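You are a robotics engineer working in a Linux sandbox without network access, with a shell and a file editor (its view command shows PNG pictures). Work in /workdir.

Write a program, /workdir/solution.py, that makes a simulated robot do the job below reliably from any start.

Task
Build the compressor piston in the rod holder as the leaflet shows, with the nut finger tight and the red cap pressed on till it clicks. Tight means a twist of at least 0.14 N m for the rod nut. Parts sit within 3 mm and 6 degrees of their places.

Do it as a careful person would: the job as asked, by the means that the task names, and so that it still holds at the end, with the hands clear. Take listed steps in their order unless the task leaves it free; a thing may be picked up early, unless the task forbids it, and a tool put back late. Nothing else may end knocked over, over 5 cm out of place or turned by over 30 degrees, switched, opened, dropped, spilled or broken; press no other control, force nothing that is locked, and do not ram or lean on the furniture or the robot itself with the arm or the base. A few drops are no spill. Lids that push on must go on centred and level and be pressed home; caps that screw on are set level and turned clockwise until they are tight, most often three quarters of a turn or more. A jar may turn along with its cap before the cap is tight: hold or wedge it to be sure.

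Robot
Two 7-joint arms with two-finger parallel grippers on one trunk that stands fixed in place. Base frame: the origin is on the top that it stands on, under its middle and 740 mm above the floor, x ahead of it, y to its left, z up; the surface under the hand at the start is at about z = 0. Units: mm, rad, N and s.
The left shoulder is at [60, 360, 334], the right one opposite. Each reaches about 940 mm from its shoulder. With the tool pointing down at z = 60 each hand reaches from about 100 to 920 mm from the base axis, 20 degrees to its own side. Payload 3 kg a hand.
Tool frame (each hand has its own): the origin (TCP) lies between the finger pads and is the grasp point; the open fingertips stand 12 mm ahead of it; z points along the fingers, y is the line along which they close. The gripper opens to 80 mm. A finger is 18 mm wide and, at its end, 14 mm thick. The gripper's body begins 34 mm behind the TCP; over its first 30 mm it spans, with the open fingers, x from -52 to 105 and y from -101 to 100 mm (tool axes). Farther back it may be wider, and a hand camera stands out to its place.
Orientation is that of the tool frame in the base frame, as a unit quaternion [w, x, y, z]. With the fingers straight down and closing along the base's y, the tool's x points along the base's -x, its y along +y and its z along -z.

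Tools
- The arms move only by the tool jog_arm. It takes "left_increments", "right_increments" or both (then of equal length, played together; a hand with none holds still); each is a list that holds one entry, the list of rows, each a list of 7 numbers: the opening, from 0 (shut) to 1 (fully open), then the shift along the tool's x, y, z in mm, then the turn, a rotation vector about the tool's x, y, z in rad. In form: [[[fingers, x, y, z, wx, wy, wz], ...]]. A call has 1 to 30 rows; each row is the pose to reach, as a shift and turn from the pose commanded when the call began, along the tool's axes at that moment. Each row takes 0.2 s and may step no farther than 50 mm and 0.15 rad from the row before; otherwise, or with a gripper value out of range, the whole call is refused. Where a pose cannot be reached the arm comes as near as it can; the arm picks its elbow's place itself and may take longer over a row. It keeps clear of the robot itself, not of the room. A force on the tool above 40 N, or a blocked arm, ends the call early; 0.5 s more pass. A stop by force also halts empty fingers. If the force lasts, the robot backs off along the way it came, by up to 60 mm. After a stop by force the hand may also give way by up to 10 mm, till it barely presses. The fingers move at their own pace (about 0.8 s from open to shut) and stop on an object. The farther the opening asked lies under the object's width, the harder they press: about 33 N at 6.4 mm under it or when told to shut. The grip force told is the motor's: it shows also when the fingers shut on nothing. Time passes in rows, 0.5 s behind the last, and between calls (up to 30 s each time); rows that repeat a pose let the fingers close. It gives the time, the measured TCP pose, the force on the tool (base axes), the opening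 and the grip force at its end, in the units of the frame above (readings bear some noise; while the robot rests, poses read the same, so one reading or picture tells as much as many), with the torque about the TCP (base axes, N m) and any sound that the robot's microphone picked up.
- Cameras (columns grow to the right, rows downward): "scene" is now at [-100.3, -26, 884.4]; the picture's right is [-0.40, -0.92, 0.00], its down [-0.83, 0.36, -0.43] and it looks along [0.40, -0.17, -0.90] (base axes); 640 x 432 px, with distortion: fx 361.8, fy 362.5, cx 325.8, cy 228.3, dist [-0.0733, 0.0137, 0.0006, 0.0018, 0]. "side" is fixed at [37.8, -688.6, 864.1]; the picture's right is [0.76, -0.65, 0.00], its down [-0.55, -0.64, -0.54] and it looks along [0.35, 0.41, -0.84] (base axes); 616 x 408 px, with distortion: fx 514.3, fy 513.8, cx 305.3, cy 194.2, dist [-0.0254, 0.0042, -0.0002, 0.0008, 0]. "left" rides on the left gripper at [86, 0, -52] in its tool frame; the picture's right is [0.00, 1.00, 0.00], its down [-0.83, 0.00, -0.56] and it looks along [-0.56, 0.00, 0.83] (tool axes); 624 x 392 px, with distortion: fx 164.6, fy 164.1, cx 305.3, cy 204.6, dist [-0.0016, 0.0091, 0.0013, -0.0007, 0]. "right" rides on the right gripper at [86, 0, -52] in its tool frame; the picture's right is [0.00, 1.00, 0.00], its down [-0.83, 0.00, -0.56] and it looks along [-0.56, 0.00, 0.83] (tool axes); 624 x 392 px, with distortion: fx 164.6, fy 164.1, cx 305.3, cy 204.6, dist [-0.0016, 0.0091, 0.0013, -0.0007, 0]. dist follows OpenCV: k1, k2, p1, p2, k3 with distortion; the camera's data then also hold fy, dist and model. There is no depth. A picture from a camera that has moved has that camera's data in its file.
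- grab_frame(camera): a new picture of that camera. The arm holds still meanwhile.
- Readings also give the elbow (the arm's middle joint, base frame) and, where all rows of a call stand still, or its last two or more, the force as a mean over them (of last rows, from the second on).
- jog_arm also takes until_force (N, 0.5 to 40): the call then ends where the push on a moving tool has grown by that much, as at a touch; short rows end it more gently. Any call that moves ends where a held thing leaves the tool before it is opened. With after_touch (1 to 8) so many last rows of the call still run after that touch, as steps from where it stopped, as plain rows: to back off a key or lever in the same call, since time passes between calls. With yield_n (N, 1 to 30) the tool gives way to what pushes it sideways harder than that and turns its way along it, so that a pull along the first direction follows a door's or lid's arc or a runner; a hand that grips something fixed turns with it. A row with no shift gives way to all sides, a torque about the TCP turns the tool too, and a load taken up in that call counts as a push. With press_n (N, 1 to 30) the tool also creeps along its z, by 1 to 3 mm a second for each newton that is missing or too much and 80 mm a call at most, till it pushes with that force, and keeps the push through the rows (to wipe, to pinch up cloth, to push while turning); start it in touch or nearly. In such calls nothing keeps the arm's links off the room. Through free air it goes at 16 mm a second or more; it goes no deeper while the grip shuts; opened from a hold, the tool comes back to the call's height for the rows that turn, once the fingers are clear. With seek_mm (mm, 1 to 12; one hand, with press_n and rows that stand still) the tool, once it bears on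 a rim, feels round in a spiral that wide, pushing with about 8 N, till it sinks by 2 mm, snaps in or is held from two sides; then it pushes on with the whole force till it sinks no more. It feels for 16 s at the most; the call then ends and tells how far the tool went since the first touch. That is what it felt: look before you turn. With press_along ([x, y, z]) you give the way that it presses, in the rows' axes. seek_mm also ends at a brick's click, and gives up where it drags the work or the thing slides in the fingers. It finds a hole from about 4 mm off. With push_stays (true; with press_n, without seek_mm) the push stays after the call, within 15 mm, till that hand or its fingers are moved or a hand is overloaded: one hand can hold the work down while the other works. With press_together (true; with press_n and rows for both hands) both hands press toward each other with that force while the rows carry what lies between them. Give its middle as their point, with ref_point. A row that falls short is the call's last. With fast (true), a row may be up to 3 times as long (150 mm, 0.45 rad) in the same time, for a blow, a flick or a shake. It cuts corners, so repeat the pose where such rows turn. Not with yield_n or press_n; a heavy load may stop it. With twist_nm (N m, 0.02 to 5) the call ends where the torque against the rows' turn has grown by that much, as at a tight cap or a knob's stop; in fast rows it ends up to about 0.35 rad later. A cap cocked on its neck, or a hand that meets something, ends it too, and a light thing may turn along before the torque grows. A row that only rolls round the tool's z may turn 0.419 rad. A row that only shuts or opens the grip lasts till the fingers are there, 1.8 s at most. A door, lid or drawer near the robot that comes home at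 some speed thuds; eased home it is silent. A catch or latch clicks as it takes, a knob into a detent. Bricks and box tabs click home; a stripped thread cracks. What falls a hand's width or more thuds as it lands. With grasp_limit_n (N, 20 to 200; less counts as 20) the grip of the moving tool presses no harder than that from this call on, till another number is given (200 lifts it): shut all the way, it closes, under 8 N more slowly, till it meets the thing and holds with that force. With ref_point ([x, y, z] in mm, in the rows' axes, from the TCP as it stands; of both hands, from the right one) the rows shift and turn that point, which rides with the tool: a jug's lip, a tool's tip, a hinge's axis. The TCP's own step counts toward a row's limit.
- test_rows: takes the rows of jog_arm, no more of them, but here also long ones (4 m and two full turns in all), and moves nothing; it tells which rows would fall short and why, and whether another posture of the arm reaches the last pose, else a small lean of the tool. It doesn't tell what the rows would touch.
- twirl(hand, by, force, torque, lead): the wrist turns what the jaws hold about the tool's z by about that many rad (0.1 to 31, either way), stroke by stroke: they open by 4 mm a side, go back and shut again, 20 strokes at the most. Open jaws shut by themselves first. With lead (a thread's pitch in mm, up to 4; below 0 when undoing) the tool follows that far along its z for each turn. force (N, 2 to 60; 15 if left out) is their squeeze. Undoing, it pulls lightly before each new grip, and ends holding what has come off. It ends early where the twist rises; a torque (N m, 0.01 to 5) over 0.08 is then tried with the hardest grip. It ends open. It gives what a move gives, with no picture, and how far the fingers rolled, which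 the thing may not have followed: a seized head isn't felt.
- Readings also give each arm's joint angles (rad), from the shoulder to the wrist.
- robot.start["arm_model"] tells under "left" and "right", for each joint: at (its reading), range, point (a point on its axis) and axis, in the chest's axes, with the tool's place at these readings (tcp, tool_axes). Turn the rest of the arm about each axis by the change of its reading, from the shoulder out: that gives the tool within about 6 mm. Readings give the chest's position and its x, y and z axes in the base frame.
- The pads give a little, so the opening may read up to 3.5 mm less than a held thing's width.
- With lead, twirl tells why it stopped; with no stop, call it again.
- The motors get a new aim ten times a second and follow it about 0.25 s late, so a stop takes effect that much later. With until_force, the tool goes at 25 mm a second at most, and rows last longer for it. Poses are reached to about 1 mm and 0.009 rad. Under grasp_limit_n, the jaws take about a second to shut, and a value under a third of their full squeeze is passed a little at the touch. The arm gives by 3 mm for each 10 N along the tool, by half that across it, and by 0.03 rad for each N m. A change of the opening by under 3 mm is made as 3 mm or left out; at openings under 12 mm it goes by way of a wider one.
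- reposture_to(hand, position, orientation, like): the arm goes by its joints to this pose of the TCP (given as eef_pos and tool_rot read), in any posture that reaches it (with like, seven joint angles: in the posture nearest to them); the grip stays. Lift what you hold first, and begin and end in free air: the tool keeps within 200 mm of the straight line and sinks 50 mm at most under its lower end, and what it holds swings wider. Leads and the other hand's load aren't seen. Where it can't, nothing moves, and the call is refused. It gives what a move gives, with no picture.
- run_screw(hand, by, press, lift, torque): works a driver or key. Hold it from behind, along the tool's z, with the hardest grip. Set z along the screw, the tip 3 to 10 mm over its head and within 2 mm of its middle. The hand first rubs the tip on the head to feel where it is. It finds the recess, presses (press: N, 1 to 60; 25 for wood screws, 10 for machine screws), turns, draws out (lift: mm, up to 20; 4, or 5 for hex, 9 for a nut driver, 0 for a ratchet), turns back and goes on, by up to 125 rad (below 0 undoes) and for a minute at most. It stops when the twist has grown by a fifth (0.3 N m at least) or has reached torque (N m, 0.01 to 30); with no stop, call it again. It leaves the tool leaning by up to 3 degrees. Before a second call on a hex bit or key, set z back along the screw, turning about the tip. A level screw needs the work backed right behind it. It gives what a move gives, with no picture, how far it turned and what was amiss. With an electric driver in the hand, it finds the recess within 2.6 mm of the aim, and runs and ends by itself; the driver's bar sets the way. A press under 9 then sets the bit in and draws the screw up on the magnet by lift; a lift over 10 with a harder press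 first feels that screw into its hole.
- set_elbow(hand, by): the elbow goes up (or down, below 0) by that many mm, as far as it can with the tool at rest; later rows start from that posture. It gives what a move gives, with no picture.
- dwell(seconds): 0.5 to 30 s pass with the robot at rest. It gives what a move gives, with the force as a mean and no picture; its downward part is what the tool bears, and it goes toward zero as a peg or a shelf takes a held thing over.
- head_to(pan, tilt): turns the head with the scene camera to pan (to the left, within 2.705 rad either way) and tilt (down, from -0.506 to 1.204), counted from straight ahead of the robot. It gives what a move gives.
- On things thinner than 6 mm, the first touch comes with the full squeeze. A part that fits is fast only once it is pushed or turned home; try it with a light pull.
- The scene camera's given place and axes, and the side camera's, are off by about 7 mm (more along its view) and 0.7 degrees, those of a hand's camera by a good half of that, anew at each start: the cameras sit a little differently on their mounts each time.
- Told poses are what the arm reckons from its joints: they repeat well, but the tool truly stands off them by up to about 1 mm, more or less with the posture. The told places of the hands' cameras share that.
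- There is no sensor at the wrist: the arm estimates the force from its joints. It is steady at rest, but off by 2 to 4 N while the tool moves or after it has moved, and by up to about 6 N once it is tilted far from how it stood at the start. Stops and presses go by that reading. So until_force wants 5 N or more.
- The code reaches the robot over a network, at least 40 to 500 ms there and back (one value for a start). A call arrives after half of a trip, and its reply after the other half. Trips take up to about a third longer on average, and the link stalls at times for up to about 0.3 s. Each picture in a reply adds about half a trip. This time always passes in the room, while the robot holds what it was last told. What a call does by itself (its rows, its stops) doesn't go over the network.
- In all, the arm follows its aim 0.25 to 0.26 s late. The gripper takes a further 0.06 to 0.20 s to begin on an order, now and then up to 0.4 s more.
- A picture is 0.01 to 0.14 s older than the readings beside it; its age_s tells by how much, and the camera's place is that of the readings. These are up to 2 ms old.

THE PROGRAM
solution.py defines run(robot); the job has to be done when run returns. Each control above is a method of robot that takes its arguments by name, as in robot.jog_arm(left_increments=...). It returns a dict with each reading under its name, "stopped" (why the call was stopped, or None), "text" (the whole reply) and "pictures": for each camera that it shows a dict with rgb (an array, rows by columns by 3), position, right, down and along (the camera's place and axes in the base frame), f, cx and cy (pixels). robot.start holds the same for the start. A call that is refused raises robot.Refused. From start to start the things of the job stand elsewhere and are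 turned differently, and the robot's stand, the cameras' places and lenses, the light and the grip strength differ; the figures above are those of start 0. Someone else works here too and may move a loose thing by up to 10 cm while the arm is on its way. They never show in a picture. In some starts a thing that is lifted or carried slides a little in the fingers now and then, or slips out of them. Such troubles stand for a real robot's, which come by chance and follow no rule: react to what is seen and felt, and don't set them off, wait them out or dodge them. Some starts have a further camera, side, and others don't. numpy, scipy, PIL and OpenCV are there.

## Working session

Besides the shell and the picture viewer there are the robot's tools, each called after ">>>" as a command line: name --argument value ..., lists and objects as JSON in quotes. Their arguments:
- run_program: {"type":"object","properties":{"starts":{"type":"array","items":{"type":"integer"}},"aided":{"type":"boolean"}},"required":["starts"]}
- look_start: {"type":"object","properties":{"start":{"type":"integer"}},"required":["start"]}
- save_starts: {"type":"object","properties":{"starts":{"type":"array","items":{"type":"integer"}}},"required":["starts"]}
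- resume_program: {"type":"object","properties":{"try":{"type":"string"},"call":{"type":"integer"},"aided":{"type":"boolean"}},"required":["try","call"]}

Start 0 reads:
time: 0.0
left_eef_pos: [516.8, 52.7, 323.9]
left_tool_rot: [0.0, 0.0, 1.0, 0.0]
left_ft_force: [0.0, 0.0, 0.0]
left_ft_torque: [0.0, 0.0, 0.0]
left_gripper_width: 80.0
left_grip_force: 0.0
left_joint angles: [0.592, 0.017, 0.0, 2.07, 0.0, 1.054, 0.592]
left_elbow: [132.9, 310.9, 649.0]
right_eef_pos: [499.2, -472.3, 333.6]
right_tool_rot: [0.0, 0.001, 1.0, 0.0]
right_ft_force: [0.0, 0.0, 0.0]
right_ft_torque: [0.0, 0.0, 0.0]
right_gripper_width: 80.0
right_grip_force: 0.1
right_joint angles: [-0.257, -0.281, 0.005, 2.374, 0.002, 1.049, -0.25]
right_elbow: [51.9, -357.1, 661.0]
chest position: [-0.1, -0.0, 333.9]
chest axes: [[1.0, 0.0, 0.0], [0.0, 1.0, 0.0], [0.0, 0.0, 1.0]]
head pan, tilt: [-0.41, 1.122]
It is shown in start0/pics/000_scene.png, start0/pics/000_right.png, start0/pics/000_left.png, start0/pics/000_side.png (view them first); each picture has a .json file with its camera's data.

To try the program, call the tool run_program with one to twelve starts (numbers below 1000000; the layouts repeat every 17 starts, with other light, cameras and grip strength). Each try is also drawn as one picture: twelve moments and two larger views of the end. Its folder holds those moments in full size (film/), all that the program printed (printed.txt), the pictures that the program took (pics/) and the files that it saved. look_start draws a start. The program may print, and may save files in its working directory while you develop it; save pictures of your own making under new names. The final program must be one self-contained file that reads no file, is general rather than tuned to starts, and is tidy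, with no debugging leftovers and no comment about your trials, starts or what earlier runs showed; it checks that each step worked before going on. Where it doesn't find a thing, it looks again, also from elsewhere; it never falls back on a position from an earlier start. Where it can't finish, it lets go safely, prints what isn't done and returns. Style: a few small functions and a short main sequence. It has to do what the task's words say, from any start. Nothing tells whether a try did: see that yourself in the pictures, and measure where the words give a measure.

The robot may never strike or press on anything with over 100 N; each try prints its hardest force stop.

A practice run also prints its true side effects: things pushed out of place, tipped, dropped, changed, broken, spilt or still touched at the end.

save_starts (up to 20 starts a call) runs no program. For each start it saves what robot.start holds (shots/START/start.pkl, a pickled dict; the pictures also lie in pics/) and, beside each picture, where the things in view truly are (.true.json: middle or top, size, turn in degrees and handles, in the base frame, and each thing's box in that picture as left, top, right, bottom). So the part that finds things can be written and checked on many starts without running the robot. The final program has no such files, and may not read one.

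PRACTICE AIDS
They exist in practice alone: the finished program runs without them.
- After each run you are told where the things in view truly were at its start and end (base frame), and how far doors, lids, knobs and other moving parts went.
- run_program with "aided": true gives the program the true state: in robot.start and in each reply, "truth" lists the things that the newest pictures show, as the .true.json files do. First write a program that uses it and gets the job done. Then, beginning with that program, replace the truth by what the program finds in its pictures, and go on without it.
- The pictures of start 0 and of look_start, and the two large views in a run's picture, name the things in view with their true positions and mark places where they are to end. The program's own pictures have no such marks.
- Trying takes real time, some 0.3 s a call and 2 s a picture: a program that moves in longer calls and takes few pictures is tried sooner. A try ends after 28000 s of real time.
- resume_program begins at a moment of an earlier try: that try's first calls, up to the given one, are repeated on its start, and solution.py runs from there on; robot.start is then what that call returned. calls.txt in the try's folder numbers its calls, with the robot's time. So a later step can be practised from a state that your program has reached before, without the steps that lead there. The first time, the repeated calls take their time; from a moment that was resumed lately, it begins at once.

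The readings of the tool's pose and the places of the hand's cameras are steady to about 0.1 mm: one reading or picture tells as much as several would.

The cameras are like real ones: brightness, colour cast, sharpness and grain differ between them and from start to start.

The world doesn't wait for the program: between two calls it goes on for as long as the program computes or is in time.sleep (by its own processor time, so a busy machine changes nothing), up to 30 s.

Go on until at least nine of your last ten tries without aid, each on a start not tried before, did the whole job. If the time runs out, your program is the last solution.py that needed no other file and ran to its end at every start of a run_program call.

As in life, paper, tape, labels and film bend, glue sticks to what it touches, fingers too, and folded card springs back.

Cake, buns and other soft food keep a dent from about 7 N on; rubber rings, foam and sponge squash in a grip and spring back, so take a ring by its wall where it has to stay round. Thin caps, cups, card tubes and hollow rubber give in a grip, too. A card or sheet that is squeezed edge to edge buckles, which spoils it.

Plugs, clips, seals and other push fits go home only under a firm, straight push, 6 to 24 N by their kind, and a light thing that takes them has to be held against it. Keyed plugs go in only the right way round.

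```bash
cd /workdir; ls -laR . | head -50; for f in start0/pics/*.json; do echo $f; cat $f; echo; done; nproc; free -g; python3 -c "import numpy, scipy, cv2, PIL; print(numpy.__version__, scipy.__version__, cv2.__version__, PIL.__version__)"; python3 --version; pip list 2>/dev/null
```

```text
.:
total 16
drwxr-xr-x  4 agent agent 4096 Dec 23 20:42 .
drwxr-xr-x 22 root  root  4096 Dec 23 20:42 ..
drwxr-xr-x  2 agent agent 4096 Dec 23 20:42 pics
drwxr-xr-x  3 agent agent 4096 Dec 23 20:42 start0

./pics:
total 8
drwxr-xr-x 2 agent agent 4096 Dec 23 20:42 .
drwxr-xr-x 4 agent agent 4096 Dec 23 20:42 ..

./start0:
total 12
drwxr-xr-x 3 agent agent 4096 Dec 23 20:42 .
drwxr-xr-x 4 agent agent 4096 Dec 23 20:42 ..
drwxr-xr-x 2 agent agent 4096 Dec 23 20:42 pics

./start0/pics:
total 1388
drwxr-xr-x 2 agent agent   4096 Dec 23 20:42 .
drwxr-xr-x 3 agent agent   4096 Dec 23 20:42 ..
-rw-r--r-- 1 agent agent    269 Jan  1  1970 000_left.json
-rw-r--r-- 1 agent agent 368188 Jan  1  1970 000_left.png
-rw-r--r-- 1 agent agent    273 Jan  1  1970 000_right.json
-rw-r--r-- 1 agent agent 273652 Jan  1  1970 000_right.png
-rw-r--r-- 1 agent agent    274 Jan  1  1970 000_scene.json
-rw-r--r-- 1 agent agent 415270 Jan  1  1970 000_scene.png
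-rw-r--r-- 1 agent agent    272 Jan  1  1970 000_side.json
-rw-r--r-- 1 agent agent 332903 Jan  1  1970 000_side.png
start0/pics/000_left.json
{"position": [429.8, 53.1, 375.5], "right": [0.0021, 1.0, 0.0003], "down": [0.827, -0.0019, 0.5621], "along": [0.5621, -0.0009, -0.827], "f": 164.6, "cx": 305.3, "cy": 204.6, "fy": 164.1, "dist": [-0.0016, 0.0091, 0.0013, -0.0007, 0], "model": "radial", "age_s": 0.022}
start0/pics/000_right.json
{"position": [412.5, -472.6, 385.4], "right": [0.0042, 1.0, -0.0001], "down": [0.8276, -0.0034, 0.5614], "along": [0.5614, -0.0024, -0.8276], "f": 164.6, "cx": 305.3, "cy": 204.6, "fy": 164.1, "dist": [-0.0016, 0.0091, 0.0013, -0.0007, 0], "model": "radial", "age_s": 0.03}
start0/pics/000_scene.json
{"position": [-100.3, -26.0, 884.4], "right": [-0.3983, -0.9173, 0.0], "down": [-0.8264, 0.3588, -0.4339], "along": [0.398, -0.1728, -0.9009], "f": 361.8, "cx": 325.8, "cy": 228.3, "fy": 362.5, "dist": [-0.0733, 0.0137, 0.0006, 0.0018, 0], "model": "radial", "age_s": 0.027}
start0/pics/000_side.json
{"position": [37.8, -688.6, 864.1], "right": [0.7575, -0.6529, 0.0], "down": [-0.5499, -0.638, -0.5391], "along": [0.352, 0.4083, -0.8422], "f": 514.3, "cx": 305.3, "cy": 194.2, "fy": 513.8, "dist": [-0.0254, 0.0042, -0.0002, 0.0008, 0], "model": "radial", "age_s": 0.056}
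2
               total        used        free      shared  buff/cache   available
Mem:               3           0           3           0           0           3
Swap:              0           0           0
2.3.5 1.16.1 4.12.0 12.3.0
Python 3.13.15
```

View /workdir/start0/pics/000_scene.png

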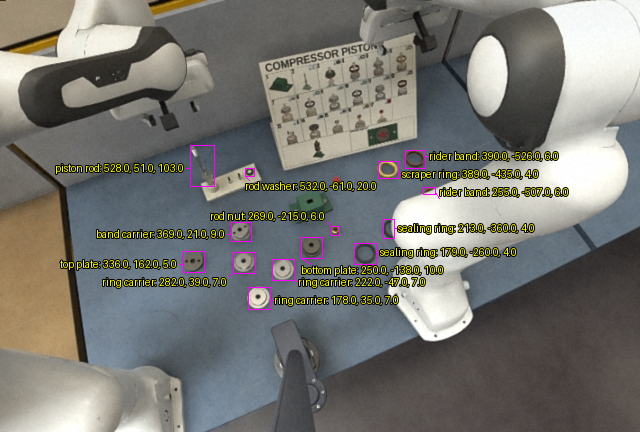

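View /workdir/start0/pics/000_right.png

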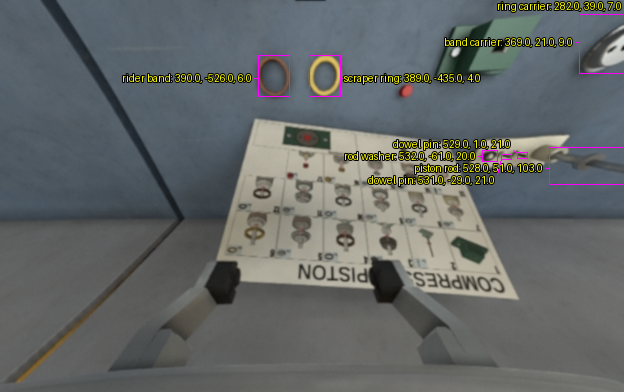

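View /workdir/start0/pics/000_left.png

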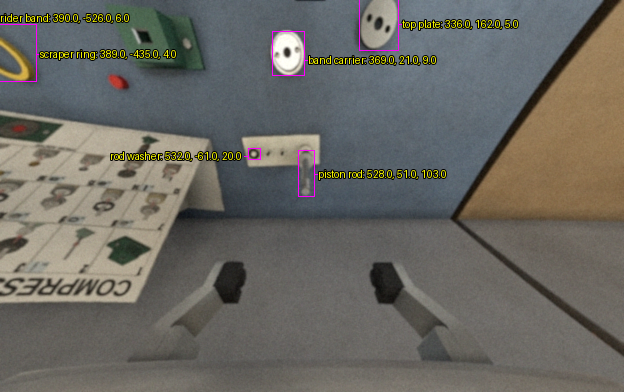

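View /workdir/start0/pics/000_side.png

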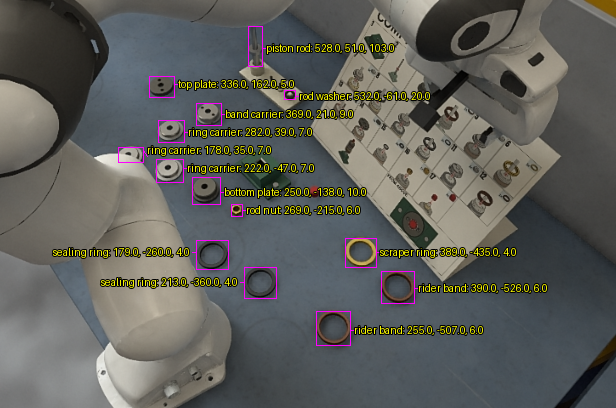

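>>> save_starts --starts '[0,1,2,3,4,5,6,7,8,9,10,11,12,13,14,15,16]'

```text
shots/0: start.pkl, pics/000_scene.true.json, pics/000_right.true.json, pics/000_left.true.json, pics/000_side.true.json
shots/1: start.pkl, pics/000_scene.true.json, pics/000_right.true.json, pics/000_left.true.json, pics/000_side.true.json
shots/2: start.pkl, pics/000_scene.true.json, pics/000_right.true.json, pics/000_left.true.json, pics/000_side.true.json
shots/3: start.pkl, pics/000_scene.true.json, pics/000_right.true.json, pics/000_left.true.json, pics/000_side.true.json
shots/4: start.pkl, pics/000_scene.true.json, pics/000_right.true.json, pics/000_left.true.json, pics/000_side.true.json
shots/5: start.pkl, pics/000_scene.true.json, pics/000_right.true.json, pics/000_left.true.json, pics/000_side.true.json
shots/6: start.pkl, pics/000_scene.true.json, pics/000_right.true.json, pics/000_left.true.json, pics/000_side.true.json
shots/7: start.pkl, pics/000_scene.true.json, pics/000_right.true.json, pics/000_left.true.json, pics/000_side.true.json
shots/8: start.pkl, pics/000_scene.true.json, pics/000_right.true.json, pics/000_left.true.json, pics/000_side.true.json
shots/9: start.pkl, pics/000_scene.true.json, pics/000_right.true.json, pics/000_left.true.json, pics/000_side.true.json
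shots/10: start.pkl, pics/000_scene.true.json, pics/000_right.true.json, pics/000_left.true.json, pics/000_side.true.json
shots/11: start.pkl, pics/000_scene.true.json, pics/000_right.true.json, pics/000_left.true.json, pics/000_side.true.json
shots/12: start.pkl, pics/000_scene.true.json, pics/000_right.true.json, pics/000_left.true.json, pics/000_side.true.json
shots/13: start.pkl, pics/000_scene.true.json, pics/000_right.true.json, pics/000_left.true.json, pics/000_side.true.json
shots/14: start.pkl, pics/000_scene.true.json, pics/000_right.true.json, pics/000_left.true.json, pics/000_side.true.json
shots/15: start.pkl, pics/000_scene.true.json, pics/000_right.true.json, pics/000_left.true.json, pics/000_side.true.json
shots/16: start.pkl, pics/000_scene.true.json, pics/000_right.true.json, pics/000_left.true.json, pics/000_side.true.json
```

```bash
cd /workdir; ls -R shots/0; for f in shots/0/pics/*.true.json; do echo $f; cat $f; echo; done; python3 -c "
import pickle
s=pickle.load(open('shots/0/start.pkl','rb'))
for k,v in s.items():
    if k=='pictures':
        for c,p in v.items(): print(c,{a:(b if a!='rgb' else b.shape) for a,b in p.items()})
    else: print(k,':',v)
"
```

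```text
shots/0:
pics
start.pkl

shots/0/pics:
000_left.json
000_left.png
000_left.true.json
000_right.json
000_right.png
000_right.true.json
000_scene.json
000_scene.png
000_scene.true.json
000_side.json
000_side.png
000_side.true.json
shots/0/pics/000_left.true.json
{"time_s": 0.0, "things": [{"name": "piston rod", "centre": [528.0, 51.0, 103.0], "size": [30.0, 30.0, 185.0], "yaw": -88.0, "tilt": 0, "foot_top_z": [10.0, 195.0], "box": [298, 150, 314, 196]}, {"name": "bottom plate", "centre": [250.0, -138.0, 10.0], "size": [54.0, 54.0, 20.0], "yaw": -68.0, "tilt": 0, "foot_top_z": [0.0, 20.0]}, {"name": "rider band", "centre": [255.0, -507.0, 6.0], "size": [56.0, 56.0, 12.0], "yaw": -111.0, "tilt": 0, "foot_top_z": [0.0, 12.0]}, {"name": "ring carrier", "centre": [222.0, -47.0, 7.0], "size": [54.0, 54.0, 13.0], "yaw": -96.0, "tilt": 0, "foot_top_z": [0.0, 13.0]}, {"name": "scraper ring", "centre": [389.0, -435.0, 4.0], "size": [56.0, 56.0, 8.0], "yaw": -71.0, "tilt": 0, "foot_top_z": [0.0, 8.0], "box": [-43, 24, 36, 81]}, {"name": "ring carrier", "centre": [178.0, 35.0, 7.0], "size": [54.0, 54.0, 13.0], "yaw": -78.0, "tilt": 0, "foot_top_z": [0.0, 13.0]}, {"name": "sealing ring", "centre": [179.0, -260.0, 4.0], "size": [56.0, 56.0, 8.0], "yaw": -81.0, "tilt": 0, "foot_top_z": [0.0, 8.0]}, {"name": "ring carrier", "centre": [282.0, 39.0, 7.0], "size": [54.0, 54.0, 13.0], "yaw": -114.0, "tilt": 0, "foot_top_z": [0.0, 13.0]}, {"name": "sealing ring", "centre": [213.0, -360.0, 4.0], "size": [56.0, 56.0, 8.0], "yaw": -95.0, "tilt": 0, "foot_top_z": [0.0, 8.0]}, {"name": "band carrier", "centre": [369.0, 21.0, 9.0], "size": [54.0, 54.0, 17.0], "yaw": -79.0, "tilt": 0, "foot_top_z": [0.0, 17.0], "box": [272, 31, 304, 75]}, {"name": "rider band", "centre": [390.0, -526.0, 6.0],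 "size": [56.0, 56.0, 12.0], "yaw": -98.0, "tilt": 0, "foot_top_z": [0.0, 12.0], "box": [-84, 28, -34, 76]}, {"name": "dowel pin", "centre": [529.0, 1.0, 21.0], "size": [6.0, 6.0, 21.0], "yaw": -88.0, "tilt": 0, "foot_top_z": [10.0, 31.0]}, {"name": "dowel pin", "centre": [531.0, -29.0, 21.0], "size": [6.0, 6.0, 21.0], "yaw": -88.0, "tilt": 0, "foot_top_z": [10.0, 31.0]}, {"name": "top plate", "centre": [336.0, 162.0, 5.0], "size": [54.0, 54.0, 10.0], "yaw": -111.0, "tilt": 0, "foot_top_z": [0.0, 10.0], "box": [359, -1, 398, 50]}, {"name": "rod washer", "centre": [532.0, -61.0, 20.0], "size": [24.0, 24.0, 4.0], "yaw": -88.0, "tilt": 0, "foot_top_z": [18.0, 22.0], "box": [248, 148, 260, 159]}, {"name": "rod nut", "centre": [269.0, -215.0, 6.0], "size": [19.0, 22.0, 12.0], "yaw": -104.0, "tilt": 0, "foot_top_z": [0.0, 12.0]}]}
shots/0/pics/000_right.true.json
{"time_s": 0.0, "things": [{"name": "piston rod", "centre": [528.0, 51.0, 103.0], "size": [30.0, 30.0, 185.0], "yaw": -88.0, "tilt": 0, "foot_top_z": [10.0, 195.0], "box": [549, 147, 674, 184]}, {"name": "bottom plate", "centre": [250.0, -138.0, 10.0], "size": [54.0, 54.0, 20.0], "yaw": -68.0, "tilt": 0, "foot_top_z": [0.0, 20.0]}, {"name": "rider band", "centre": [255.0, -507.0, 6.0], "size": [56.0, 56.0, 12.0], "yaw": -111.0, "tilt": 0, "foot_top_z": [0.0, 12.0]}, {"name": "ring carrier", "centre": [222.0, -47.0, 7.0], "size": [54.0, 54.0, 13.0], "yaw": -96.0, "tilt": 0, "foot_top_z": [0.0, 13.0]}, {"name": "scraper ring", "centre": [389.0, -435.0, 4.0], "size": [56.0, 56.0, 8.0], "yaw": -71.0, "tilt": 0, "foot_top_z": [0.0, 8.0], "box": [309, 55, 340, 96]}, {"name": "ring carrier", "centre": [178.0, 35.0, 7.0], "size": [54.0, 54.0, 13.0], "yaw": -78.0, "tilt": 0, "foot_top_z": [0.0, 13.0]}, {"name": "sealing ring",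 "centre": [179.0, -260.0, 4.0], "size": [56.0, 56.0, 8.0], "yaw": -81.0, "tilt": 0, "foot_top_z": [0.0, 8.0]}, {"name": "ring carrier", "centre": [282.0, 39.0, 7.0], "size": [54.0, 54.0, 13.0], "yaw": -114.0, "tilt": 0, "foot_top_z": [0.0, 13.0], "box": [690, -47, 712, -28]}, {"name": "sealing ring", "centre": [213.0, -360.0, 4.0], "size": [56.0, 56.0, 8.0], "yaw": -95.0, "tilt": 0, "foot_top_z": [0.0, 8.0]}, {"name": "band carrier", "centre": [369.0, 21.0, 9.0], "size": [54.0, 54.0, 17.0], "yaw": -79.0, "tilt": 0, "foot_top_z": [0.0, 17.0], "box": [579, 14, 664, 73]}, {"name": "rider band", "centre": [390.0, -526.0, 6.0], "size": [56.0, 56.0, 12.0], "yaw": -98.0, "tilt": 0, "foot_top_z": [0.0, 12.0], "box": [258, 55, 289, 96]}, {"name": "dowel pin", "centre": [529.0, 1.0, 21.0], "size": [6.0, 6.0, 21.0], "yaw": -88.0, "tilt": 0, "foot_top_z": [10.0, 31.0], "box": [517, 152, 527, 158]}, {"name": "dowel pin", "centre": [531.0, -29.0, 21.0], "size": [6.0, 6.0, 21.0], "yaw": -88.0, "tilt": 0, "foot_top_z": [10.0, 31.0], "box": [501, 154, 511, 159]}, {"name": "top plate", "centre": [336.0, 162.0, 5.0], "size": [54.0, 54.0, 10.0], "yaw": -111.0, "tilt": 0, "foot_top_z": [0.0, 10.0]}, {"name": "rod washer", "centre": [532.0, -61.0, 20.0], "size": [24.0, 24.0, 4.0], "yaw": -88.0, "tilt": 0, "foot_top_z": [18.0, 22.0], "box": [482, 150, 497, 161]}, {"name": "rod nut", "centre": [269.0, -215.0, 6.0], "size": [19.0, 22.0, 12.0], "yaw": -104.0, "tilt": 0, "foot_top_z": [0.0, 12.0]}]}
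shots/0/pics/000_scene.true.json
{"time_s": 0.0, "things": [{"name": "piston rod", "centre": [528.0, 51.0, 103.0], "size": [30.0, 30.0, 185.0], "yaw": -88.0, "tilt": 0, "foot_top_z": [10.0, 195.0], "box": [190, 145, 214, 186]}, {"name": "bottom plate", "centre": [250.0, -138.0, 10.0], "size": [54.0, 54.0, 20.0], "yaw": -68.0, "tilt": 0, "foot_top_z": [0.0, 20.0], "box": [301, 237, 322, 258]}, {"name": "rider band", "centre": [255.0, -507.0, 6.0], "size": [56.0, 56.0, 12.0], "yaw": -111.0, "tilt": 0, "foot_top_z": [0.0, 12.0], "box": [423, 187, 435, 194]}, {"name": "ring carrier", "centre": [222.0, -47.0, 7.0], "size": [54.0, 54.0, 13.0], "yaw": -96.0, "tilt": 0, "foot_top_z": [0.0, 13.0], "box": [272, 259, 294, 280]}, {"name": "scraper ring", "centre": [389.0, -435.0, 4.0], "size": [56.0, 56.0, 8.0], "yaw": -71.0, "tilt": 0, "foot_top_z": [0.0, 8.0], "box": [378, 161, 398, 178]}, {"name": "ring carrier", "centre": [178.0, 35.0, 7.0], "size": [54.0, 54.0, 13.0], "yaw": -78.0, "tilt": 0, "foot_top_z": [0.0, 13.0], "box": [248, 287, 270, 309]}, {"name": "sealing ring", "centre": [179.0, -260.0, 4.0], "size": [56.0, 56.0, 8.0], "yaw": -81.0, "tilt": 0, "foot_top_z": [0.0, 8.0], "box": [354, 243, 376, 264]}, {"name": "ring carrier", "centre": [282.0, 39.0, 7.0], "size": [54.0, 54.0, 13.0], "yaw": -114.0, "tilt": 0, "foot_top_z": [0.0, 13.0], "box": [233, 252, 255, 273]}, {"name": "sealing ring", "centre": [213.0, -360.0, 4.0], "size": [56.0, 56.0, 8.0], "yaw": -95.0, "tilt": 0, "foot_top_z": [0.0, 8.0], "box": [383, 219, 394, 238]}, {"name": "band carrier", "centre": [369.0, 21.0, 9.0], "size": [54.0, 54.0, 17.0], "yaw": -79.0, "tilt": 0, "foot_top_z": [0.0, 17.0], "box": [231, 222, 251, 241]}, {"name": "rider band", "centre": [390.0, -526.0, 6.0], "size": [56.0, 56.0, 12.0],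 "yaw": -98.0, "tilt": 0, "foot_top_z": [0.0, 12.0], "box": [405, 150, 425, 168]}, {"name": "dowel pin", "centre": [529.0, 1.0, 21.0], "size": [6.0, 6.0, 21.0], "yaw": -88.0, "tilt": 0, "foot_top_z": [10.0, 31.0]}, {"name": "dowel pin", "centre": [531.0, -29.0, 21.0], "size": [6.0, 6.0, 21.0], "yaw": -88.0, "tilt": 0, "foot_top_z": [10.0, 31.0]}, {"name": "top plate", "centre": [336.0, 162.0, 5.0], "size": [54.0, 54.0, 10.0], "yaw": -111.0, "tilt": 0, "foot_top_z": [0.0, 10.0], "box": [183, 251, 204, 272]}, {"name": "rod washer", "centre": [532.0, -61.0, 20.0], "size": [24.0, 24.0, 4.0], "yaw": -88.0, "tilt": 0, "foot_top_z": [18.0, 22.0], "box": [245, 168, 254, 176]}, {"name": "rod nut", "centre": [269.0, -215.0, 6.0], "size": [19.0, 22.0, 12.0], "yaw": -104.0, "tilt": 0, "foot_top_z": [0.0, 12.0], "box": [331, 226, 339, 235]}]}
shots/0/pics/000_side.true.json
{"time_s": 0.0, "things": [{"name": "piston rod", "centre": [528.0, 51.0, 103.0], "size": [30.0, 30.0, 185.0], "yaw": -88.0, "tilt": 0, "foot_top_z": [10.0, 195.0], "box": [248, 26, 262, 66]}, {"name": "bottom plate", "centre": [250.0, -138.0, 10.0], "size": [54.0, 54.0, 20.0], "yaw": -68.0, "tilt": 0, "foot_top_z": [0.0, 20.0], "box": [192, 177, 220, 204]}, {"name": "rider band", "centre": [255.0, -507.0, 6.0], "size": [56.0, 56.0, 12.0], "yaw": -111.0, "tilt": 0, "foot_top_z": [0.0, 12.0], "box": [316, 311, 350, 345]}, {"name": "ring carrier", "centre": [222.0, -47.0, 7.0], "size": [54.0, 54.0, 13.0], "yaw": -96.0, "tilt": 0, "foot_top_z": [0.0, 13.0], "box": [156, 159, 183, 182]}, {"name": "scraper ring", "centre": [389.0, -435.0, 4.0], "size": [56.0, 56.0, 8.0], "yaw": -71.0, "tilt": 0, "foot_top_z": [0.0, 8.0], "box": [345, 238, 376, 267]}, {"name": "ring carrier", "centre": [178.0, 35.0, 7.0], "size": [54.0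, 54.0, 13.0], "yaw": -78.0, "tilt": 0, "foot_top_z": [0.0, 13.0], "box": [118, 147, 143, 162]}, {"name": "sealing ring", "centre": [179.0, -260.0, 4.0], "size": [56.0, 56.0, 8.0], "yaw": -81.0, "tilt": 0, "foot_top_z": [0.0, 8.0], "box": [196, 240, 228, 269]}, {"name": "ring carrier", "centre": [282.0, 39.0, 7.0], "size": [54.0, 54.0, 13.0], "yaw": -114.0, "tilt": 0, "foot_top_z": [0.0, 13.0], "box": [158, 120, 184, 142]}, {"name": "sealing ring", "centre": [213.0, -360.0, 4.0], "size": [56.0, 56.0, 8.0], "yaw": -95.0, "tilt": 0, "foot_top_z": [0.0, 8.0], "box": [244, 267, 276, 298]}, {"name": "band carrier", "centre": [369.0, 21.0, 9.0], "size": [54.0, 54.0, 17.0], "yaw": -79.0, "tilt": 0, "foot_top_z": [0.0, 17.0], "box": [196, 103, 221, 125]}, {"name": "rider band", "centre": [390.0, -526.0, 6.0], "size": [56.0, 56.0, 12.0], "yaw": -98.0, "tilt": 0, "foot_top_z": [0.0, 12.0], "box": [381, 271, 414, 303]}, {"name": "dowel pin", "centre": [529.0, 1.0, 21.0], "size": [6.0, 6.0, 21.0], "yaw": -88.0, "tilt": 0, "foot_top_z": [10.0, 31.0]}, {"name": "dowel pin", "centre": [531.0, -29.0, 21.0], "size": [6.0, 6.0, 21.0], "yaw": -88.0, "tilt": 0, "foot_top_z": [10.0, 31.0]}, {"name": "top plate", "centre": [336.0, 162.0, 5.0], "size": [54.0, 54.0, 10.0], "yaw": -111.0, "tilt": 0, "foot_top_z": [0.0, 10.0], "box": [149, 76, 174, 97]}, {"name": "rod washer", "centre": [532.0, -61.0, 20.0], "size": [24.0, 24.0, 4.0], "yaw": -88.0, "tilt": 0, "foot_top_z": [18.0, 22.0], "box": [284, 90, 295, 99]}, {"name": "rod nut", "centre": [269.0, -215.0, 6.0], "size": [19.0, 22.0, 12.0], "yaw": -104.0, "tilt": 0, "foot_top_z": [0.0, 12.0], "box": [231, 204, 242, 216]}]}
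stopped : None
text : time: 0.0
left_eef_pos: [516.8, 52.7, 323.9]
left_tool_rot: [0.0, 0.0, 1.0, 0.0]
left_ft_force: [0.0, 0.0, 0.0]
left_ft_torque: [0.0, 0.0, 0.0]
left_gripper_width: 80.0
left_grip_force: 0.0
left_joint angles: [0.592, 0.017, 0.0, 2.07, 0.0, 1.054, 0.592]
left_elbow: [132.9, 310.9, 649.0]
right_eef_pos: [499.2, -472.3, 333.6]
right_tool_rot: [0.0, 0.001, 1.0, 0.0]
right_ft_force: [0.0, 0.0, 0.0]
right_ft_torque: [0.0, 0.0, 0.0]
right_gripper_width: 80.0
right_grip_force: 0.1
right_joint angles: [-0.257, -0.281, 0.005, 2.374, 0.002, 1.049, -0.25]
right_elbow: [51.9, -357.1, 661.0]
chest position: [-0.1, -0.0, 333.9]
chest axes: [[1.0, 0.0, 0.0], [0.0, 1.0, 0.0], [0.0, 0.0, 1.0]]
head pan, tilt: [-0.41, 1.122]
time : 0.0
left_eef_pos : [516.8, 52.7, 323.9]
left_tool_rot : [0.0, 0.0, 1.0, 0.0]
left_ft_force : [0.0, 0.0, 0.0]
left_ft_torque : [0.0, 0.0, 0.0]
left_gripper_width : 80.0
left_grip_force : 0.0
left_joint angles : [0.592, 0.017, 0.0, 2.07, 0.0, 1.054, 0.592]
left_elbow : [132.9, 310.9, 649.0]
right_eef_pos : [499.2, -472.3, 333.6]
right_tool_rot : [0.0, 0.001, 1.0, 0.0]
right_ft_force : [0.0, 0.0, 0.0]
right_ft_torque : [0.0, 0.0, 0.0]
right_gripper_width : 80.0
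right_grip_force : 0.1
right_joint angles : [-0.257, -0.281, 0.005, 2.374, 0.002, 1.049, -0.25]
right_elbow : [51.9, -357.1, 661.0]
chest position : [-0.1, -0.0, 333.9]
chest axes : [[1.0, 0.0, 0.0], [0.0, 1.0, 0.0], [0.0, 0.0, 1.0]]
head pan, tilt : [-0.41, 1.122]
scene {'position': array([-100.3,  -26. ,  884.4]), 'right': array([-0.3983, -0.9173,  0.    ]), 'down': array([-0.8264,  0.3588, -0.4339]), 'along': array([ 0.398 , -0.1728, -0.9009]), 'f': 361.8, 'cx': 325.8, 'cy': 228.3, 'fy': 362.5, 'dist': array([-0.0733,  0.0137,  0.0006,  0.0018,  0.    ]), 'model': 'radial', 'age_s': 0.027, 'rgb': (432, 640, 3)}
right {'position': array([ 412.5, -472.6,  385.4]), 'right': array([ 4.2e-03,  1.0e+00, -1.0e-04]), 'down': array([ 0.8276, -0.0034,  0.5614]), 'along': array([ 0.5614, -0.0024, -0.8276]), 'f': 164.6, 'cx': 305.3, 'cy': 204.6, 'fy': 164.1, 'dist': array([-0.0016,  0.0091,  0.0013, -0.0007,  0.    ]), 'model': 'radial', 'age_s': 0.03, 'rgb': (392, 624, 3)}
left {'position': array([429.8,  53.1, 375.5]), 'right': array([2.1e-03, 1.0e+00, 3.0e-04]), 'down': array([ 0.827 , -0.0019,  0.5621]), 'along': array([ 0.5621, -0.0009, -0.827 ]), 'f': 164.6, 'cx': 305.3, 'cy': 204.6, 'fy': 164.1, 'dist': array([-0.0016,  0.0091,  0.0013, -0.0007,  0.    ]), 'model': 'radial', 'age_s': 0.022, 'rgb': (392, 624, 3)}
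side {'position': array([  37.8, -688.6,  864.1]), 'right': array([ 0.7575, -0.6529,  0.    ]), 'down': array([-0.5499, -0.638 , -0.5391]), 'along': array([ 0.352 ,  0.4083, -0.8422]), 'f': 514.3, 'cx': 305.3, 'cy': 194.2, 'fy': 513.8, 'dist': array([-0.0254,  0.0042, -0.0002,  0.0008,  0.    ]), 'model': 'radial', 'age_s': 0.056, 'rgb': (408, 616, 3)}
arm_model : {'left': {'at': [0.59167, 0.01745, 0.0007, 2.06944, -0.00052, 1.05488, 0.59202], 'range': [[-2.86234, 2.86234], [-1.72788, 1.72788], [-2.86234, 2.86234], [0.10472, 3.03687], [-2.86234, 2.86234], [-0.57596, 3.12414], [-3.64774, 2.07694]], 'point': [[60.0, 360.0, 0.0], [60.0, 360.0, 0.0], [64.6, 356.9, 316.0], [133.0, 310.9, 314.6], [443.9, 101.7, 196.8], [443.9, 101.7, 196.8], [516.9, 52.6, 89.8]], 'axis': [[0.0, 0.0, -1.0], [0.5577, 0.8301, 0.0], [-0.0145, 0.0097, -0.9998], [0.5582, 0.8297, 0.0], [-0.7217, 0.4855, 0.4934], [0.5584, 0.8295, 0.0005], [-0.0002, -0.0005, 1.0]], 'slides': [False, False, False, False, False, False, False], 'tcp': [516.9, 52.7, -10.2], 'tool_axes': [[-1.0, 0.0005, -0.0002], [0.0005, 1.0, 0.0005], [0.0002, 0.0005, -1.0]]}, 'right': {'at': [-0.25604, -0.28135, 0.00524, 2.37382, 0.00157, 1.04964, -0.24923], 'range': [[-2.86234, 2.86234], [-1.72788, 1.72788], [-2.86234, 2.86234], [0.10472, 3.03687], [-2.86234, 2.86234], [-0.57596, 3.12414], [-3.64774, 2.07694]], 'point': [[60.0, -360.0, 0.0], [60.0, -360.0, 0.0], [-24.9, -337.8, 303.6], [51.9, -357.4, 326.5], [414.2, -450.5, 206.7], [414.2, -450.5, 206.7], [499.3, -472.4, 99.6]], 'axis': [[0.0, 0.0, 1.0], [0.2533, 0.9674, 0.0], [-0.2686, 0.0703, 0.9607], [0.2484, 0.9687, -0.0015], [0.8397, -0.216, -0.4983], [0.2492, 0.9685, 0.0], [-0.0005, 0.0001, -1.0]], 'slides': [False, False, False, False, False, False, False], 'tcp': [499.3, -472.4,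 -0.4], 'tool_axes': [[-1.0, 0.0026, 0.0005], [0.0026, 1.0, 0.0001], [-0.0005, 0.0001, -1.0]]}}
```

```bash
cd /workdir; mkdir -p v; python3 -c "
import cv2, numpy as np, pickle, json
for i in range(17):
    s=pickle.load(open(f'shots/{i}/start.pkl','rb'))
    print(i, list(s['pictures'].keys()), s['left_eef_pos'], s['right_eef_pos'], s['head pan, tilt'], s['pictures']['scene']['position'], s['pictures']['left']['f'], s['pictures']['scene']['f'], s['chest position'])
ims=[cv2.imread(f'shots/{i}/pics/000_scene.png') for i in range(17)]
print([im.shape for im in ims])
for k in range(3):
    sub=ims[k*6:(k+1)*6]
    while len(sub)<6: sub.append(np.zeros_like(ims[0]))
    cv2.imwrite(f'v/scenes{k}.png',np.vstack([np.hstack(sub[:3]),np.hstack(sub[3:])]))
im=cv2.imread('shots/0/pics/000_scene.png')
cv2.imwrite('v/a.png',cv2.resize(im[20:200,240:440],None,fx=6,fy=6,interpolation=cv2.INTER_CUBIC))
"
```

```text
0 ['scene', 'right', 'left', 'side'] [516.8, 52.7, 323.9] [499.2, -472.3, 333.6] [-0.41, 1.122] [-100.3  -26.   884.4] 164.6 361.8 [-0.1, -0.0, 333.9]
1 ['scene', 'right', 'left', 'side'] [428.2, 517.7, 356.6] [600.4, 31.7, 291.4] [0.489, 1.1] [-101.    31.4  885.9] 164.6 325.9 [0.2, 0.0, 334.0]
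2 ['scene', 'right', 'left', 'side'] [376.1, 556.3, 304.0] [555.9, 66.1, 276.6] [0.349, 1.058] [-94.3  24.  888.7] 164.6 296.5 [-0.1, 0.1, 333.9]
3 ['scene', 'right', 'left', 'side'] [336.5, 500.2, 288.6] [618.5, 54.7, 294.2] [0.4, 1.059] [-95.6  27.1 888.6] 164.6 283.8 [0.2, 0.1, 334.0]
4 ['scene', 'right', 'left', 'side'] [444.3, 503.6, 320.1] [561.1, 103.9, 335.1] [0.536, 1.054] [-99.2  36.1 888.1] 164.6 307.8 [-0.1, -0.2, 334.1]
5 ['scene', 'right', 'left', 'side'] [644.9, 29.9, 303.7] [470.6, -479.3, 293.6] [-0.559, 1.0] [-97.2 -39.3 892.9] 164.6 314.5 [-0.2, 0.1, 333.9]
6 ['scene', 'right', 'left', 'side'] [379.1, 475.5, 307.8] [525.3, 35.8, 272.2] [0.508, 1.079] [-100.2   33.4  887.4] 164.6 363.1 [-0.2, -0.0, 334.1]
7 ['scene', 'right', 'left', 'side'] [450.2, 514.7, 361.4] [579.8, 57.5, 340.2] [0.518, 1.089] [-101.2   33.5  886.6] 164.6 325.2 [-0.2, 0.0, 333.9]
8 ['scene', 'right', 'left', 'side'] [457.1, 492.5, 339.7] [479.4, 74.6, 267.9] [0.325, 1.084] [-95.5  21.7 887. ] 164.6 288.7 [0.1, 0.0, 334.0]
9 ['scene', 'right', 'left', 'side'] [415.1, 460.6, 362.1] [574.7, 36.0, 354.5] [0.492, 1.037] [-96.9  33.7 890.3] 164.6 311.4 [-0.1, 0.1, 333.9]
10 ['scene', 'right', 'left', 'side'] [329.6, 471.1, 296.0] [550.1, 104.3, 335.5] [0.312, 1.084] [-93.1  21.6 882.8] 164.6 368.9 [0.0, 0.2, 333.8]
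11 ['scene', 'right', 'left', 'side'] [457.8, 491.7, 316.3] [556.5, 61.5, 356.5] [0.262, 1.051] [-91.9  18.2 889.2] 164.6 335.3 [0.1, -0.1, 334.1]
12 ['scene', 'right', 'left', 'side'] [447.4, 509.0, 273.5] [531.9, 39.9, 360.2] [0.344, 1.089] [-96.3  22.7 886.6] 164.6 294.0 [0.1, 0.0, 334.1]
13 ['scene', 'right', 'left', 'side'] [386.5, 570.5, 266.1] [521.7, 61.4, 359.0] [0.284, 1.11] [-96.6  18.6 885.3] 164.6 326.1 [-0.1, 0.1, 333.9]
14 ['scene', 'right', 'left', 'side'] [567.6, 69.5, 322.1] [488.1, -461.8, 258.7] [-0.36, 1.129] [-99.5 -22.7 883.9] 164.6 379.3 [-0.0, 0.0, 333.9]
15 ['scene', 'right', 'left', 'side'] [313.7, 477.1, 313.0] [587.7, 25.8, 251.9] [0.44, 1.091] [-98.9  28.8 886.5] 164.6 281.9 [-0.1, 0.2, 333.8]
16 ['scene', 'right', 'left', 'side'] [460.4, 511.8, 261.1] [559.3, 0.4, 319.7] [0.422, 1.087] [-98.2  27.8 886.8] 164.6 377.7 [0.0, -0.1, 334.0]
[(432, 640, 3), (432, 640, 3), (432, 640, 3), (432, 640, 3), (432, 640, 3), (432, 640, 3), (432, 640, 3), (432, 640, 3), (432, 640, 3), (432, 640, 3), (432, 640, 3), (432, 640, 3), (432, 640, 3), (432, 640, 3), (432, 640, 3), (432, 640, 3), (432, 640, 3)]
```

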